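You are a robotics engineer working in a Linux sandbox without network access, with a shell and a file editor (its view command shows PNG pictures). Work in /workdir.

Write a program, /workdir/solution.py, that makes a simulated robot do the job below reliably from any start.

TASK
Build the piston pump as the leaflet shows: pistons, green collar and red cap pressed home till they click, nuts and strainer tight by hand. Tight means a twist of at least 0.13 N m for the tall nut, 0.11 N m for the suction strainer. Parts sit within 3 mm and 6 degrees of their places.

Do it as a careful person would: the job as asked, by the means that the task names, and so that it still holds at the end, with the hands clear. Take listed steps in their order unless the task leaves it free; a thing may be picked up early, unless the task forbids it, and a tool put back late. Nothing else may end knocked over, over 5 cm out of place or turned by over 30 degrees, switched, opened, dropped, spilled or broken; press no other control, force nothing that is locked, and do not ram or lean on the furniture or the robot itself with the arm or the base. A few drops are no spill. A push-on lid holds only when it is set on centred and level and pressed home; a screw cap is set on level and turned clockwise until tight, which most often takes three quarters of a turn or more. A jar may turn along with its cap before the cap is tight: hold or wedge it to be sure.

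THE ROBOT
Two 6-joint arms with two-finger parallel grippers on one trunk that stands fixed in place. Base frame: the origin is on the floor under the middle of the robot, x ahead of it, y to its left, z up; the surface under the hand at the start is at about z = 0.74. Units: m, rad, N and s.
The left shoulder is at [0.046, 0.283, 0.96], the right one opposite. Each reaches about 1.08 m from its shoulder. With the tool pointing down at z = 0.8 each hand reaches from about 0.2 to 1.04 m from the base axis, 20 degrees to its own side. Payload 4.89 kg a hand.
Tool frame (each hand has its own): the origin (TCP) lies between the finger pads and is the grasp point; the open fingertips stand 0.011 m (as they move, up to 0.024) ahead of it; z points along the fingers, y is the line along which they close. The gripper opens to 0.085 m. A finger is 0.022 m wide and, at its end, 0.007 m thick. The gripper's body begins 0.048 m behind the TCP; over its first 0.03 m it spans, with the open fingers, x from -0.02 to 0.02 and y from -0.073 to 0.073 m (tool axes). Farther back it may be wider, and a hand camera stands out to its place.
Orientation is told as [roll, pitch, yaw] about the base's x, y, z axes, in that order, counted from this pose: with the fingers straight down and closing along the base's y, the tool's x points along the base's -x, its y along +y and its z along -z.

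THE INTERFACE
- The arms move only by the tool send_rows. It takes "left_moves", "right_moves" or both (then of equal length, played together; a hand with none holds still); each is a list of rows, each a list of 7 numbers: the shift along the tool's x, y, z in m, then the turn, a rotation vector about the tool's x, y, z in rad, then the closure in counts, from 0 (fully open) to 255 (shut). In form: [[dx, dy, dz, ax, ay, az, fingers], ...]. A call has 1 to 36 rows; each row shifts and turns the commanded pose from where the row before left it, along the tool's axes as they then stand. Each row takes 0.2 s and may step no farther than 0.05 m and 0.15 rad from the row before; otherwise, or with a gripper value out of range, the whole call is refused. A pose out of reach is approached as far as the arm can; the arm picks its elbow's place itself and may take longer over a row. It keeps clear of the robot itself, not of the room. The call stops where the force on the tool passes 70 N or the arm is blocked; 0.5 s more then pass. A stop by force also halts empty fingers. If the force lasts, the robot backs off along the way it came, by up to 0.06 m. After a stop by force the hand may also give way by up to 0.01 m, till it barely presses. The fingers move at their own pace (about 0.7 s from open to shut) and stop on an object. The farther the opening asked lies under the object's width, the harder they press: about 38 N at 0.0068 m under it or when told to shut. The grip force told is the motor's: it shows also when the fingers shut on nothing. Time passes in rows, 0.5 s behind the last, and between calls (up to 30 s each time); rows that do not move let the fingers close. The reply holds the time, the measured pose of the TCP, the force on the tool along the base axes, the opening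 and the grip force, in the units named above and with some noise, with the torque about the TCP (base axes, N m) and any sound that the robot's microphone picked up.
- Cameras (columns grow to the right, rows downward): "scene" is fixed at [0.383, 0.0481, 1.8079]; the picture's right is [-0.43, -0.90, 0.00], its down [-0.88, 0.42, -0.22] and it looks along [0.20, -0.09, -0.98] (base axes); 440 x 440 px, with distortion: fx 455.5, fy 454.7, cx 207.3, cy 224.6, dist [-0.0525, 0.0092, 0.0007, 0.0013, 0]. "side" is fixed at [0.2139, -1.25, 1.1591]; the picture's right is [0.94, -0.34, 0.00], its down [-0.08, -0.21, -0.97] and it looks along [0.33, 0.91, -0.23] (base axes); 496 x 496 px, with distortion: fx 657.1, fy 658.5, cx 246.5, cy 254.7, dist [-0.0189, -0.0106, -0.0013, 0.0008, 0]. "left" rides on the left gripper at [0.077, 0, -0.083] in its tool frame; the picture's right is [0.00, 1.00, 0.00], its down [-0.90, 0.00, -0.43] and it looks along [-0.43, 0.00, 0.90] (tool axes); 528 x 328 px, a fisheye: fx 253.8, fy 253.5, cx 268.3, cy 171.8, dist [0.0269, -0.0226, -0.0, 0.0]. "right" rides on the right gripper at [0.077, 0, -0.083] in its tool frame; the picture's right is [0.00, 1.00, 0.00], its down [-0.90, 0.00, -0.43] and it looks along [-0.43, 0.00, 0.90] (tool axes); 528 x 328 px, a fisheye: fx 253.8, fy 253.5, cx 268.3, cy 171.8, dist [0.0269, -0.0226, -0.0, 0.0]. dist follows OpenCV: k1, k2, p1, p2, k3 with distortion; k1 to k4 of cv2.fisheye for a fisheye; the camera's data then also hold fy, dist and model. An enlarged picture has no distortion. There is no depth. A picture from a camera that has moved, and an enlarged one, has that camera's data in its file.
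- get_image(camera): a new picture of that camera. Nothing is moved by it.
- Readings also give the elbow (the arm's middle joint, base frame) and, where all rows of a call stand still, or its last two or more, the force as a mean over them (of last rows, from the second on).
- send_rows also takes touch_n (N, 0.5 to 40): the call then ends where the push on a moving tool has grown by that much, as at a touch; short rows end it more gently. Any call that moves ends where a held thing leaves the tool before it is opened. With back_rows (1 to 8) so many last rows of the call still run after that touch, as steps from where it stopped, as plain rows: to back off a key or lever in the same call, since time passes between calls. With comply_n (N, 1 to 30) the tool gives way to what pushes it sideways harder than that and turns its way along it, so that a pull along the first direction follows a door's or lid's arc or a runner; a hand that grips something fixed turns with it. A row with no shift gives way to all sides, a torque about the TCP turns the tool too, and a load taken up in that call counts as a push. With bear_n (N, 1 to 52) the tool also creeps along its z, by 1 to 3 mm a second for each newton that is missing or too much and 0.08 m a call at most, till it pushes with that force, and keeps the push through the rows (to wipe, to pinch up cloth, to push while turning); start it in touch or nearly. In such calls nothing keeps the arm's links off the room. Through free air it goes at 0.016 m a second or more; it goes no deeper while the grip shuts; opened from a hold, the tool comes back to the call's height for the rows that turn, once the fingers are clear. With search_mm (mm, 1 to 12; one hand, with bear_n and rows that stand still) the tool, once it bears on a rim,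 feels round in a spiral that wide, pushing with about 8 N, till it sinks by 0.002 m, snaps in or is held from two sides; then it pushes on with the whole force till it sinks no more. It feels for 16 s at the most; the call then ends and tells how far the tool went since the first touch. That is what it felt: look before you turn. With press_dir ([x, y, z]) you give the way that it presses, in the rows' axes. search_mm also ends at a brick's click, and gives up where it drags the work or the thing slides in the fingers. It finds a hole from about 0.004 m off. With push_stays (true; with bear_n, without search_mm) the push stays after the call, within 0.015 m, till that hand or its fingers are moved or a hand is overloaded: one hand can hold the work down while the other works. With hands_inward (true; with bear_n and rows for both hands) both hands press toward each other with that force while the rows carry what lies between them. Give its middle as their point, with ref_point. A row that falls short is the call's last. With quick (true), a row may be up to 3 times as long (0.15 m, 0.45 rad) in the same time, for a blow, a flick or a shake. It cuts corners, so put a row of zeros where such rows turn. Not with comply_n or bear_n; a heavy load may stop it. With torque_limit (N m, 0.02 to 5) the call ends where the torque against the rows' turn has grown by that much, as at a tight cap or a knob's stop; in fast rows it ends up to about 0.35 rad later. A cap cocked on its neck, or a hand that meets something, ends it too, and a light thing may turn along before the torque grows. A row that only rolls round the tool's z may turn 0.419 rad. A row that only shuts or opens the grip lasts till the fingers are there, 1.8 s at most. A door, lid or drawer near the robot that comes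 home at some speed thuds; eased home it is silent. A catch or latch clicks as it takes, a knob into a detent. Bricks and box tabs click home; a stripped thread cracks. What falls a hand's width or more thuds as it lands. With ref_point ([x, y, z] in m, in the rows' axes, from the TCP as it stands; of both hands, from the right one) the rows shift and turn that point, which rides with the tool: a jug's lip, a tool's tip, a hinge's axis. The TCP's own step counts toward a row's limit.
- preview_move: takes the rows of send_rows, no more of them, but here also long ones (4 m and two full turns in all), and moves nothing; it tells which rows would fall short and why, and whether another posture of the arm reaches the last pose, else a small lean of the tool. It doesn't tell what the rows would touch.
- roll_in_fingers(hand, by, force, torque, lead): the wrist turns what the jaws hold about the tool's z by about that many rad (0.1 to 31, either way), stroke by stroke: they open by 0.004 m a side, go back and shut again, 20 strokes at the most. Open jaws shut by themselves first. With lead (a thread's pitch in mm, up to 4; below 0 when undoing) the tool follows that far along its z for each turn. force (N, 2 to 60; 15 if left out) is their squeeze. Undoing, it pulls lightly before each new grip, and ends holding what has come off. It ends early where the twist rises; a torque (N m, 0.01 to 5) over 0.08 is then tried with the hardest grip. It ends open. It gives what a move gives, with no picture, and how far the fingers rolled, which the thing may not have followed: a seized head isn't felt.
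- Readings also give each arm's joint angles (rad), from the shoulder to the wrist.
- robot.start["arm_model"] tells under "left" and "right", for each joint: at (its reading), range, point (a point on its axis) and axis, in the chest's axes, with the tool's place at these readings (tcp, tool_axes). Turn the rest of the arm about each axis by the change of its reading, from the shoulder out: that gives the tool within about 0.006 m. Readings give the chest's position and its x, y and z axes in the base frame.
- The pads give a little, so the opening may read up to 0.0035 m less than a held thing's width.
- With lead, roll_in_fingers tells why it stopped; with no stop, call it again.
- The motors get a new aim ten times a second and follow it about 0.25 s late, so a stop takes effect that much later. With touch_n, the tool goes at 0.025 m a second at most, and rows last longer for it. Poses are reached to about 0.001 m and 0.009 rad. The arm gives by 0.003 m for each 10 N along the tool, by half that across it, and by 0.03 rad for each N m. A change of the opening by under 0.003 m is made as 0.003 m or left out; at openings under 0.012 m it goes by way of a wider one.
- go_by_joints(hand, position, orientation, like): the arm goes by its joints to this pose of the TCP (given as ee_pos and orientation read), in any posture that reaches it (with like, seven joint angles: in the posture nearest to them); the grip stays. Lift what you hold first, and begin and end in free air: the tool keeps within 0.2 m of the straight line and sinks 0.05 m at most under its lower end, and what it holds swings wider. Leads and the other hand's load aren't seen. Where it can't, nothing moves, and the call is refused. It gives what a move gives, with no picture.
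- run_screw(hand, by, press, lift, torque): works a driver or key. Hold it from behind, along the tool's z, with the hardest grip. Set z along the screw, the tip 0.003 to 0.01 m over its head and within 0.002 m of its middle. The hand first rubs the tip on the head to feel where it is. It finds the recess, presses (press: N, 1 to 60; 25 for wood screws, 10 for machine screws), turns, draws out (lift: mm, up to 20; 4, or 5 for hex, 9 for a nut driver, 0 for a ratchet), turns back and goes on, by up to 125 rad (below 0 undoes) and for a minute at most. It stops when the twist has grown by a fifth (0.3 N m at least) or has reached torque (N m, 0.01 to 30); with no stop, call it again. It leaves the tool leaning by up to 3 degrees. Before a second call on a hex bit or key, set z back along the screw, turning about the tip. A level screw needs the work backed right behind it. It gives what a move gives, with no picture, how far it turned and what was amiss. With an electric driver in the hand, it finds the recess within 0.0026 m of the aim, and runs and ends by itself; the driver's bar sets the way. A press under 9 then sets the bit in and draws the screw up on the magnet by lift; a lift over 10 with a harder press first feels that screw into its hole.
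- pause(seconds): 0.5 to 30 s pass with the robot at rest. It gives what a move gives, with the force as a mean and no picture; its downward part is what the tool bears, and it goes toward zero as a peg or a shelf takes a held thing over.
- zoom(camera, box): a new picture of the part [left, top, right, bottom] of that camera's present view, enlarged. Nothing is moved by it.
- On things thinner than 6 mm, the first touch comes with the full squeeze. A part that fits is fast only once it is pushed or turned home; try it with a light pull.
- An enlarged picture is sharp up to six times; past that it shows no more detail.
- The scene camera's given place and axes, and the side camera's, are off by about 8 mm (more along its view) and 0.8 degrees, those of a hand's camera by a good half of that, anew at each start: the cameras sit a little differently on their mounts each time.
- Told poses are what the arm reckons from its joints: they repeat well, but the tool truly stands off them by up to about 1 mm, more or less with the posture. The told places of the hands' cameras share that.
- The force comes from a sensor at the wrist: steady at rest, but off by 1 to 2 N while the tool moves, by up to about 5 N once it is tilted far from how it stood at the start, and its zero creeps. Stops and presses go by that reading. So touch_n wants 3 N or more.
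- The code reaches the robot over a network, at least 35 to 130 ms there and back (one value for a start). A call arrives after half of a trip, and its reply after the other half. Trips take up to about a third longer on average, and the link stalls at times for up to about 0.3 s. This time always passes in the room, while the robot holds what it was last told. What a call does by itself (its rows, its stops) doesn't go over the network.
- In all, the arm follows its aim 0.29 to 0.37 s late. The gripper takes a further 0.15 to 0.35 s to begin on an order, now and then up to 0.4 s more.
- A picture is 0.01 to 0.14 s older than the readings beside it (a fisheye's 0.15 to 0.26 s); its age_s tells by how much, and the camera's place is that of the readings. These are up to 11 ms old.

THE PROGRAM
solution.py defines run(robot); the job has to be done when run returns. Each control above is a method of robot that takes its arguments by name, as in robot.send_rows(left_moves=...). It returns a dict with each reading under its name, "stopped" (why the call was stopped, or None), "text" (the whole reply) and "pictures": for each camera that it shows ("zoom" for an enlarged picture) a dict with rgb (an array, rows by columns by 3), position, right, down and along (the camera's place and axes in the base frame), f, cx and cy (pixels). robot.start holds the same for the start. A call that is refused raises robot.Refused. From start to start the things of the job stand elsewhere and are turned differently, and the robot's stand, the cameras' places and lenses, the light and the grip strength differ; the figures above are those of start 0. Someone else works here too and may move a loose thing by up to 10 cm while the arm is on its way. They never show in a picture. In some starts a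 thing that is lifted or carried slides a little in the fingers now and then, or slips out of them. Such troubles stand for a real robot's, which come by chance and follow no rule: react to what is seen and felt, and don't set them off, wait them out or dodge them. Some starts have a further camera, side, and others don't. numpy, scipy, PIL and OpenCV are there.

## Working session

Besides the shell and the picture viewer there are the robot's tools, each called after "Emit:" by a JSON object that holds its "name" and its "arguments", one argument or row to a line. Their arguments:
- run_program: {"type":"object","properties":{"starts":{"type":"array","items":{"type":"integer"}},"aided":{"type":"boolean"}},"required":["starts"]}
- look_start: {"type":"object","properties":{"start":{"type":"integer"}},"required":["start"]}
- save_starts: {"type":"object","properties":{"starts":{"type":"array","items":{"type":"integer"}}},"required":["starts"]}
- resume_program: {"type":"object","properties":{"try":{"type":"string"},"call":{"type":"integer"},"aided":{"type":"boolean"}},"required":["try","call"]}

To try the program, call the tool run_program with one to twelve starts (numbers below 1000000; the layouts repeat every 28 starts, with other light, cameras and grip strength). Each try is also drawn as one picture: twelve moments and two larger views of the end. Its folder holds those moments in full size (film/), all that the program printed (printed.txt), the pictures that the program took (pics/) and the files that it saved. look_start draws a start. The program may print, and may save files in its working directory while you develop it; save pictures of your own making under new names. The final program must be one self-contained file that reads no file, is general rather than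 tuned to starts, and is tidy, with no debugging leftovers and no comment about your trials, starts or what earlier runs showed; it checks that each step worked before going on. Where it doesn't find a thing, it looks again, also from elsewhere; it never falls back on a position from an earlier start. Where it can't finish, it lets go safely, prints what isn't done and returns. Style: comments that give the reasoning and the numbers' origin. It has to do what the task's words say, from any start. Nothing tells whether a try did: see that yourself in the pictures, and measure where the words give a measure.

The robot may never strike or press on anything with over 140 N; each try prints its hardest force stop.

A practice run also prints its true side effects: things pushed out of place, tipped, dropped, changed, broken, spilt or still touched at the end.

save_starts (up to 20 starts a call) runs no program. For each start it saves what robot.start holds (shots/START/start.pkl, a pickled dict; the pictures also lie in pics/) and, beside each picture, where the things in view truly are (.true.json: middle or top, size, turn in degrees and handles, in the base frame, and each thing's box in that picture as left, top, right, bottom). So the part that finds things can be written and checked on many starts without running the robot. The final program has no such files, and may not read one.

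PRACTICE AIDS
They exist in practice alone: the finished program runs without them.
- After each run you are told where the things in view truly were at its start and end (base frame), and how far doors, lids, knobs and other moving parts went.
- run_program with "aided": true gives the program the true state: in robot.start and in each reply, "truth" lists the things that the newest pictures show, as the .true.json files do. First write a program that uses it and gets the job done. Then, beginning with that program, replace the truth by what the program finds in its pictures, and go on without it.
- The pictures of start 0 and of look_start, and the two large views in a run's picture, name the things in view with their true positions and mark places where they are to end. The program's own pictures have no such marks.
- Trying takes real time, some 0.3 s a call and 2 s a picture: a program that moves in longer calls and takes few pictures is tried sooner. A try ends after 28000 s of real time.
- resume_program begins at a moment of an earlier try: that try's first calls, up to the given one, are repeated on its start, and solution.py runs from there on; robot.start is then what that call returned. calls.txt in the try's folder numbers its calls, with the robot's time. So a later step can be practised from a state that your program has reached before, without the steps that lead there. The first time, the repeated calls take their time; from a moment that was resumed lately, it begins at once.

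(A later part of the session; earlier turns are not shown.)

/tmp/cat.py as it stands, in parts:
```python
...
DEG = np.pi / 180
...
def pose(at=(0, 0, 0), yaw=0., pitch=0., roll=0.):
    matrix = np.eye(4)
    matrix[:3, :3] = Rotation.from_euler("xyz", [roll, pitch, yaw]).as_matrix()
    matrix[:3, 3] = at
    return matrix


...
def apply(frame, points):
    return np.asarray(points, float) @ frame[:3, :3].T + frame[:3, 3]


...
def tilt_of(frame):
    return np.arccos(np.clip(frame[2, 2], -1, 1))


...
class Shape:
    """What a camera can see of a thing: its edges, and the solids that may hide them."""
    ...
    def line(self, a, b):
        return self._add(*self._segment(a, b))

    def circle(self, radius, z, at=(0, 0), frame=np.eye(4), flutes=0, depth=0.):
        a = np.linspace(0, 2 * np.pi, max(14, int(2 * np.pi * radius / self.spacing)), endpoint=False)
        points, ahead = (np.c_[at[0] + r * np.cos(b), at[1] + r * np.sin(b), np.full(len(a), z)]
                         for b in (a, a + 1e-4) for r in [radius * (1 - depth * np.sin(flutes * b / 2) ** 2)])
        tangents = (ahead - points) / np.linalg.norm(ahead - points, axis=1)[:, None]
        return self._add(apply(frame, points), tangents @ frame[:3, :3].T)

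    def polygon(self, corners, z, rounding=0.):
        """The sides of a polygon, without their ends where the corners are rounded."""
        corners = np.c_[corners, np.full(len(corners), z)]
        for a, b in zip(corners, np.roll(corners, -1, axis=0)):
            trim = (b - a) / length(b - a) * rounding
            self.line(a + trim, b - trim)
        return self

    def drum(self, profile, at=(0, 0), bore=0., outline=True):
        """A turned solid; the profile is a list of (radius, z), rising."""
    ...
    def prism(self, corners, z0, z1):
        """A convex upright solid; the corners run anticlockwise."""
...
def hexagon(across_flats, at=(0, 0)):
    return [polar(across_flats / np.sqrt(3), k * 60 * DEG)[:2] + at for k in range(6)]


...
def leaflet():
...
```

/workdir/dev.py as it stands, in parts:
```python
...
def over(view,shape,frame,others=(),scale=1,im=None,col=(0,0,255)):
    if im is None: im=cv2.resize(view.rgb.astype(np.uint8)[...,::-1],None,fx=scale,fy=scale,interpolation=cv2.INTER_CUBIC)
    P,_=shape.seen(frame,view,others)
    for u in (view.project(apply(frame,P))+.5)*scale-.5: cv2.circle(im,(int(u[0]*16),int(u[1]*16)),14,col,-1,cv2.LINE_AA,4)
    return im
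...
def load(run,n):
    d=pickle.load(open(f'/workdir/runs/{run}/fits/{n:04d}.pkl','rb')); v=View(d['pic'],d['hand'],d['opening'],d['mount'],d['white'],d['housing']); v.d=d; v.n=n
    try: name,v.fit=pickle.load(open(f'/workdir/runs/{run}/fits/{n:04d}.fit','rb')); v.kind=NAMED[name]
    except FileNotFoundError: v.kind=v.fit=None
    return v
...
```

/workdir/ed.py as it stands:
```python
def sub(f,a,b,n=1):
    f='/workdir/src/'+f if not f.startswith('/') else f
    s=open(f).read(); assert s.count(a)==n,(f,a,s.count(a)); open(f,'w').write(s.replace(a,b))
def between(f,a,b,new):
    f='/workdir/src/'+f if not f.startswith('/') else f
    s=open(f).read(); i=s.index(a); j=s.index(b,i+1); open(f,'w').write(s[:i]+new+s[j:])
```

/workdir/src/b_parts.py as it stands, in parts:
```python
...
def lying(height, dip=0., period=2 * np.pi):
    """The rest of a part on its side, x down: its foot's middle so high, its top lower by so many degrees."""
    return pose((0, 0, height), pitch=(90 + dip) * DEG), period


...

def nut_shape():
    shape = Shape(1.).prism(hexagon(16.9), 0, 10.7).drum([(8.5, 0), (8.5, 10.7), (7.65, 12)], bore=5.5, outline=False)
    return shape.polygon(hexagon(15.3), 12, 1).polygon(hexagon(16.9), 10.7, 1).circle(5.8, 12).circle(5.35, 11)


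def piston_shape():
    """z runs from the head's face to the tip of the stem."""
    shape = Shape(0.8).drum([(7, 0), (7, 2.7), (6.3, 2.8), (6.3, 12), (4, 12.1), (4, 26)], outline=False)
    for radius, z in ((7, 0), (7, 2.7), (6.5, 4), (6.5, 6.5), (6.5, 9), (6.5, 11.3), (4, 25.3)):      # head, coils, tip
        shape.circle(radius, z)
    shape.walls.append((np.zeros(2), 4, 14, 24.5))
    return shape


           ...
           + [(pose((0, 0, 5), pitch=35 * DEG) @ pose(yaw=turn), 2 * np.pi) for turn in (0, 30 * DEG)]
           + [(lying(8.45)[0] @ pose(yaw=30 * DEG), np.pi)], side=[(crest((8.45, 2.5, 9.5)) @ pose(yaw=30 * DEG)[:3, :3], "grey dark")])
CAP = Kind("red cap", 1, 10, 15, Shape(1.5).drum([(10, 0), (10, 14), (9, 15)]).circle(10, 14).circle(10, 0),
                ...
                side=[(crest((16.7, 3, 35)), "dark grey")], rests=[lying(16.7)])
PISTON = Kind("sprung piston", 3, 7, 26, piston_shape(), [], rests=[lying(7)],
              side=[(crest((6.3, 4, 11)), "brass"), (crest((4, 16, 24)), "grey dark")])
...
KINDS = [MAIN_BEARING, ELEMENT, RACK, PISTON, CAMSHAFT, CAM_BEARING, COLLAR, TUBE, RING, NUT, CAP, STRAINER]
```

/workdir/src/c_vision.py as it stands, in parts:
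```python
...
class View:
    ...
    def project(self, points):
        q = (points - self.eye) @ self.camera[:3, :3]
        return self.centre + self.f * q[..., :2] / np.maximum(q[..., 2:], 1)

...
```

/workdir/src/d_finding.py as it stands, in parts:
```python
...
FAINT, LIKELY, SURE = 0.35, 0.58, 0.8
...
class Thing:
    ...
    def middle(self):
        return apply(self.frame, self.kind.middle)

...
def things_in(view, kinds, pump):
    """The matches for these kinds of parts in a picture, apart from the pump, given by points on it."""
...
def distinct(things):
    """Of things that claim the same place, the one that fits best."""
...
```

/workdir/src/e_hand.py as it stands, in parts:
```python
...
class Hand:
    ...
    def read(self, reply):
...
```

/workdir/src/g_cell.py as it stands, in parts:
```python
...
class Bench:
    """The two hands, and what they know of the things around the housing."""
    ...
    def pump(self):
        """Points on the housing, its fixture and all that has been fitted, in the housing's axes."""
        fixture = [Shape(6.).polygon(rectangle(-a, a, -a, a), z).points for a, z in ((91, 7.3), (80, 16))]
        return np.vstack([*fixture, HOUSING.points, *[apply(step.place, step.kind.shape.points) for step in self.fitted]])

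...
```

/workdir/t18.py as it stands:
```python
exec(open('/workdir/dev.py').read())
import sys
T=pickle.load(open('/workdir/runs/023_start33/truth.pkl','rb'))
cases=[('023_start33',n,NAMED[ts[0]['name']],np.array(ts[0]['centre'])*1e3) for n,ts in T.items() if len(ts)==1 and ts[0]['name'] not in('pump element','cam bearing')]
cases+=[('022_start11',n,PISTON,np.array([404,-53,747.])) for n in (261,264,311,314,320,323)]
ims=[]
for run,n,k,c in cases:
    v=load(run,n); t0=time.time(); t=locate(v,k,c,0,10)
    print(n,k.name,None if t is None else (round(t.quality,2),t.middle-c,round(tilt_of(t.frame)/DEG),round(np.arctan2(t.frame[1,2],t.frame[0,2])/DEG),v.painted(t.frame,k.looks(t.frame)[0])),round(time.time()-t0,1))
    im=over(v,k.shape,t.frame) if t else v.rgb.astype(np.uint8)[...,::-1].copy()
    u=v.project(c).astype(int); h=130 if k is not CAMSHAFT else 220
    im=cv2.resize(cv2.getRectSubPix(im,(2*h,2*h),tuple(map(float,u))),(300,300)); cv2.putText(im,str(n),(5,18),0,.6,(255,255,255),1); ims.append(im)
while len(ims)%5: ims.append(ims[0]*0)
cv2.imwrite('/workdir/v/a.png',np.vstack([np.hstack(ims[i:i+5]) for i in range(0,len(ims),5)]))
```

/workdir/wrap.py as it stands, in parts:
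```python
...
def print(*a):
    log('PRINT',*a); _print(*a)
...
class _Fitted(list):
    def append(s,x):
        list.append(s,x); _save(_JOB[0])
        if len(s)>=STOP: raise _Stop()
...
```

View /workdir/v/a.png

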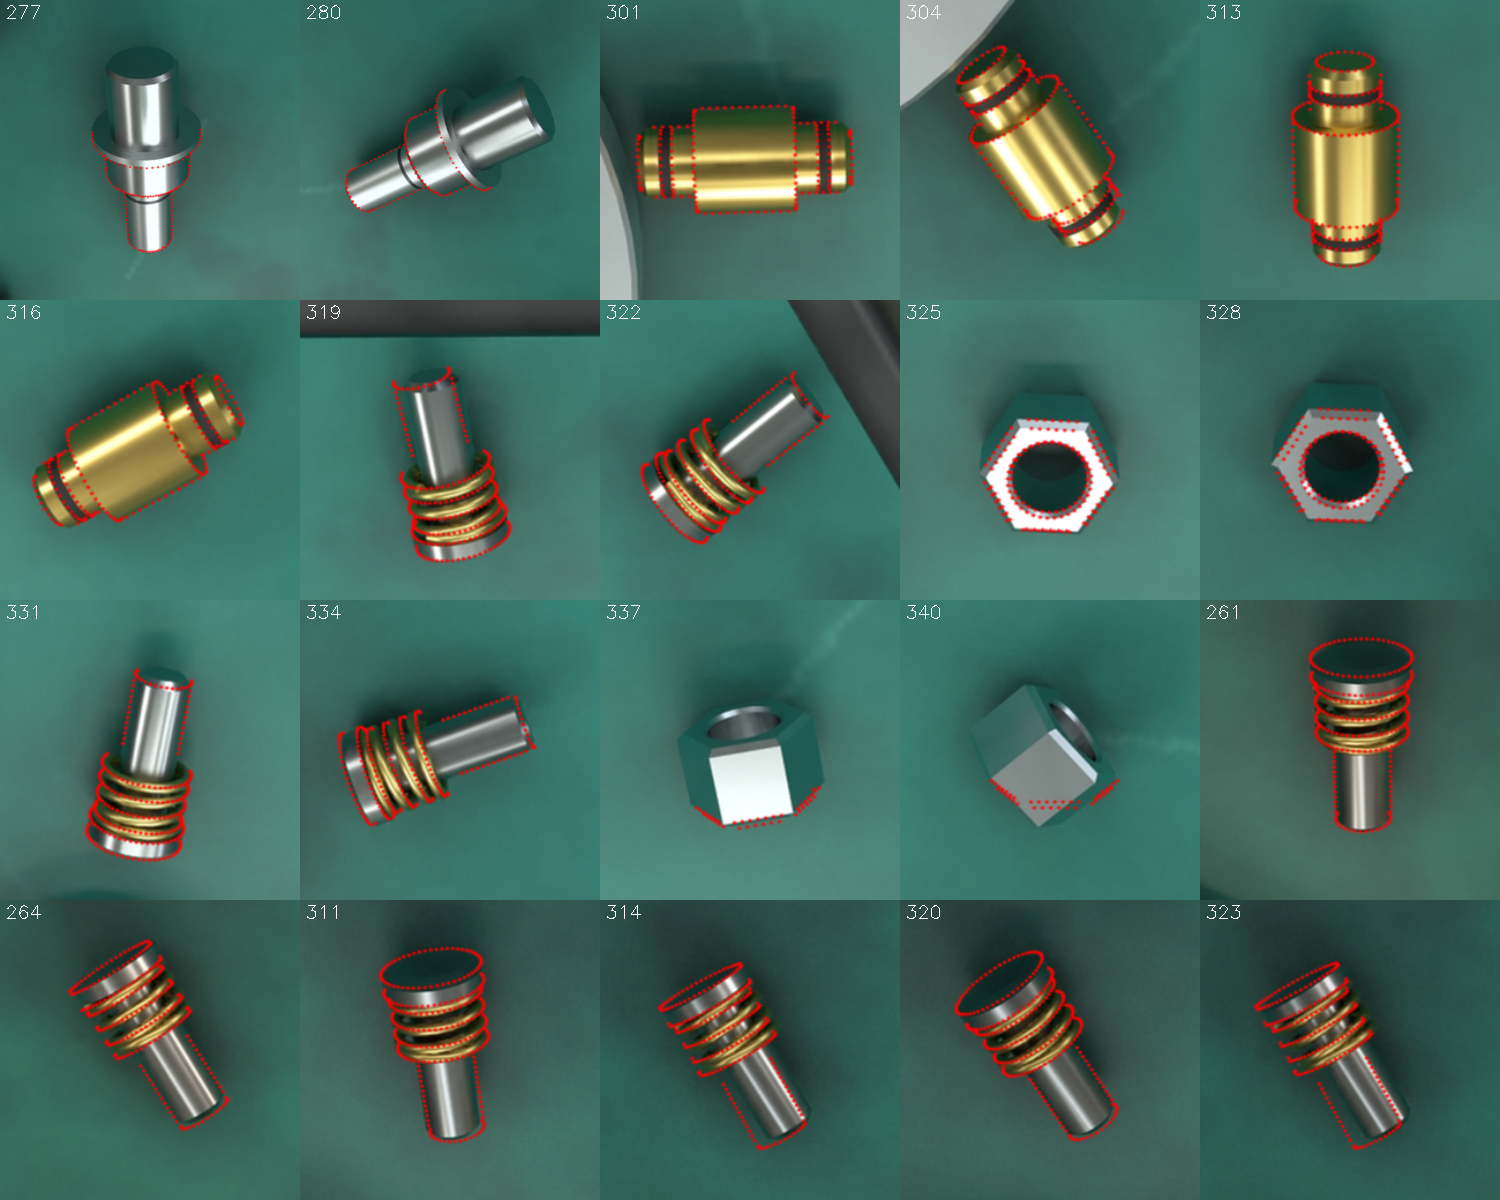

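```bash
cd /workdir && cat > /tmp/e.py <<'E'
exec(open('/workdir/ed.py').read())
sub('b_parts.py','rests=[lying(7)],','rests=[lying(7), lying(7, 6)],')
between('b_parts.py','def nut_shape','def piston_shape','''def nut_shape():
    shape = Shape(1.).prism(hexagon(16.9), 1.3, 10.7).drum([(7.65, 0), (8.5, 1.3), (8.5, 10.7), (7.65, 12)], bore=5.5, outline=False)
    for x, y in hexagon(16.9):
        shape.line((x, y, 2), (x, y, 10))
    shape.polygon(hexagon(16.9), 1.3, 1)
    return shape.polygon(hexagon(15.3), 12, 1).polygon(hexagon(16.9), 10.7, 1).circle(5.8, 12).circle(5.35, 11)


''')
sub('b_parts.py','(lying(8.45)[0] @ pose(yaw=30 * DEG), np.pi)','(lying(8.45)[0] @ pose(yaw=30 * DEG), 2 * np.pi)')
E
python3 /tmp/e.py; python3 t18.py; cat > t19.py <<'E'
"""surveys: what is found in recorded survey views"""
exec(open('/workdir/dev.py').read())
import sys
run=sys.argv[1]; ns=[int(a) for a in sys.argv[2:]]
kinds=KINDS
ims=[]
for n in ns:
    v=load(run,n); t0=time.time(); b=Bench.__new__(Bench); b.fitted=leaflet()[:v.d['fitted']]
    th=distinct([t for t in things_in(v,kinds,apply(v.housing,b.pump())) if t.quality>FAINT])
    print(n,round(time.time()-t0,1),[(t.kind.name,round(t.quality,2),t.middle.round().astype(int).tolist(),round(tilt_of(t.frame)/DEG)) for t in th])
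    im=v.rgb.astype(np.uint8)[...,::-1].copy()
    for t in th:
        over(v,t.kind.shape,t.frame,im=im); u=v.project(t.middle).astype(int); cv2.putText(im,f'{t.kind.name.split()[-1]} {t.quality:.2f}',(u[0]-30,u[1]+35),0,.45,(0,255,255),1,cv2.LINE_AA)
    cv2.putText(im,str(n),(5,18),0,.6,(255,255,255),1); ims.append(im)
while len(ims)%3: ims.append(ims[0]*0)
cv2.imwrite('/workdir/v/b.png',np.vstack([np.hstack(ims[i:i+3]) for i in range(0,len(ims),3)]))
E
python3 t19.py 023_start33 232 236 240 244 253 257 261 269 273
```

```text
277 camshaft (0.84, array([ 2.42, -0.95,  1.86]), 105, 1, array([1.], dtype=float32)) 1.2
280 camshaft (0.93, array([ 1.95, -0.94,  1.87]), 105, 1, array([1.], dtype=float32)) 1.1
301 transfer tube (0.9, array([ 1.59, -0.84, -0.5 ]), 90, -89, array([0.56], dtype=float32)) 0.4
304 transfer tube (0.59, array([ 0.92, -0.84, -0.51]), 90, -86, array([0.66], dtype=float32)) 0.5
313 transfer tube (1.0, array([ 1.9 , -0.59, -0.5 ]), 90, 0, array([0.83], dtype=float32)) 0.5
316 transfer tube (0.88, array([ 1.74, -0.65, -0.5 ]), 90, 0, array([0.81], dtype=float32)) 0.4
319 sprung piston (0.8, array([ 1.62, -0.62, -1.38]), 96, -170, array([0.84], dtype=float32)) 1.0
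322 sprung piston (0.64, array([ 0.7 , -0.72, -0.01]), 90, -170, array([0.91], dtype=float32)) 1.0
325 tall nut (0.77, array([ 1.94, -0.18, -0.  ]), 0, 177, array([1.], dtype=float32)) 1.4
328 tall nut (0.68, array([ 1.26, -0.24, -0.  ]), 0, 89, array([1.], dtype=float32)) 1.4
331 sprung piston (0.78, array([ 1.11, -0.33, -0.01]), 90, 170, array([0.97], dtype=float32)) 1.0
334 sprung piston (0.73, array([ 0.91, -0.64, -0.01]), 90, 170, array([0.77], dtype=float32)) 1.0
337 tall nut (0.75, array([1.66, 0.07, 0.44]), 90, 12, array([1.], dtype=float32)) 1.0
340 tall nut (0.84, array([ 0.62, -0.13,  0.44]), 90, 11, array([1.], dtype=float32)) 1.0
261 sprung piston (0.8, array([-1.69,  0.85, -1.23]), 96, 31, array([1.], dtype=float32)) 0.9
264 sprung piston (0.66, array([-1.11,  1.21,  0.12]), 90, 33, array([0.92], dtype=float32)) 0.8
311 sprung piston (0.68, array([ 0.99, -0.32, -2.73]), 96, 34, array([1.], dtype=float32)) 1.0
314 sprung piston (0.67, array([ 2.2 , -1.25, -1.37]), 90, 28, array([0.77], dtype=float32)) 0.8
320 sprung piston (0.73, array([ 1.18, -0.41, -2.73]), 96, 32, array([1.], dtype=float32)) 0.9
323 sprung piston (0.61, array([ 0.68,  0.19, -2.73]), 96, 33, array([0.85], dtype=float32)) 0.8
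232 3.5 [('piston rack', 0.96, [691, 121, 753], 0), ('pump element', 0.86, [561, 104, 752], 0), ('tall nut', 0.69, [593, 57, 745], 0)]
236 6.7 [('main bearing', 0.95, [596, 3, 745], 0), ('green collar', 0.94, [500, 220, 743], 0), ('tall nut', 0.86, [432, 15, 747], 90), ('pump element', 0.84, [561, 103, 752], 0), ('tall nut', 0.79, [590, 61, 747], 90), ('tall nut', 0.73, [461, 128, 747], 90), ('tall nut', 0.63, [538, 16, 747], 90)]
240 5.2 [('main bearing', 0.94, [597, 4, 745], 0), ('pump element', 0.83, [562, 104, 752], 0), ('tall nut', 0.8, [594, 56, 745], 0), ('tall nut', 0.76, [544, 14, 747], 90), ('transfer tube', 0.63, [772, -52, 754], 0), ('tall nut', 0.54, [662, -149, 747], 90)]
244 6.3 [('main bearing', 0.98, [597, 3, 745], 0), ('tall nut', 0.89, [461, 127, 747], 90), ('pump element', 0.8, [562, 103, 752], 0), ('tall nut', 0.77, [594, 56, 745], 0), ('tall nut', 0.74, [439, 25, 747], 90), ('tall nut', 0.68, [543, 13, 747], 90)]
253 8.1 [('red cap', 1.21, [633, -481, 750], 90), ('tall nut', 1.02, [451, -447, 748], 90), ('transfer tube', 0.82, [463, -360, 747], 90), ('suction strainer', 0.82, [408, -239, 759], 0), ('tall nut', 0.81, [377, -319, 748], 90), ('tall nut', 0.79, [570, -293, 762], 0)]
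257 0.6 [('red cap', 0.95, [633, -481, 750], 90)]
261 6.5 [('red cap', 1.24, [633, -481, 750], 90), ('cam bearing', 0.98, [400, -510, 747], 0), ('collector ring', 0.92, [528, -593, 754], 0), ('tall nut', 0.81, [452, -448, 748], 90), ('transfer tube', 0.78, [463, -360, 747], 90), ('tall nut', 0.51, [667, -414, 748], 90), ('tall nut', 0.43, [629, -498, 748], 90)]
269 8.1 [('red cap', 1.14, [633, -481, 750], 90), ('transfer tube', 0.83, [463, -360, 747], 90), ('tall nut', 0.8, [471, -448, 748], 90), ('tall nut', 0.77, [570, -293, 762], 0), ('camshaft', 0.76, [450, -452, 755], 105)]
273 3.7 [('main bearing', 0.93, [600, 1, 746], 0), ('tall nut', 0.71, [570, -292, 762], 0), ('tall nut', 0.64, [645, -203, 748], 90), ('tall nut', 0.61, [547, 9, 748], 90)]
```

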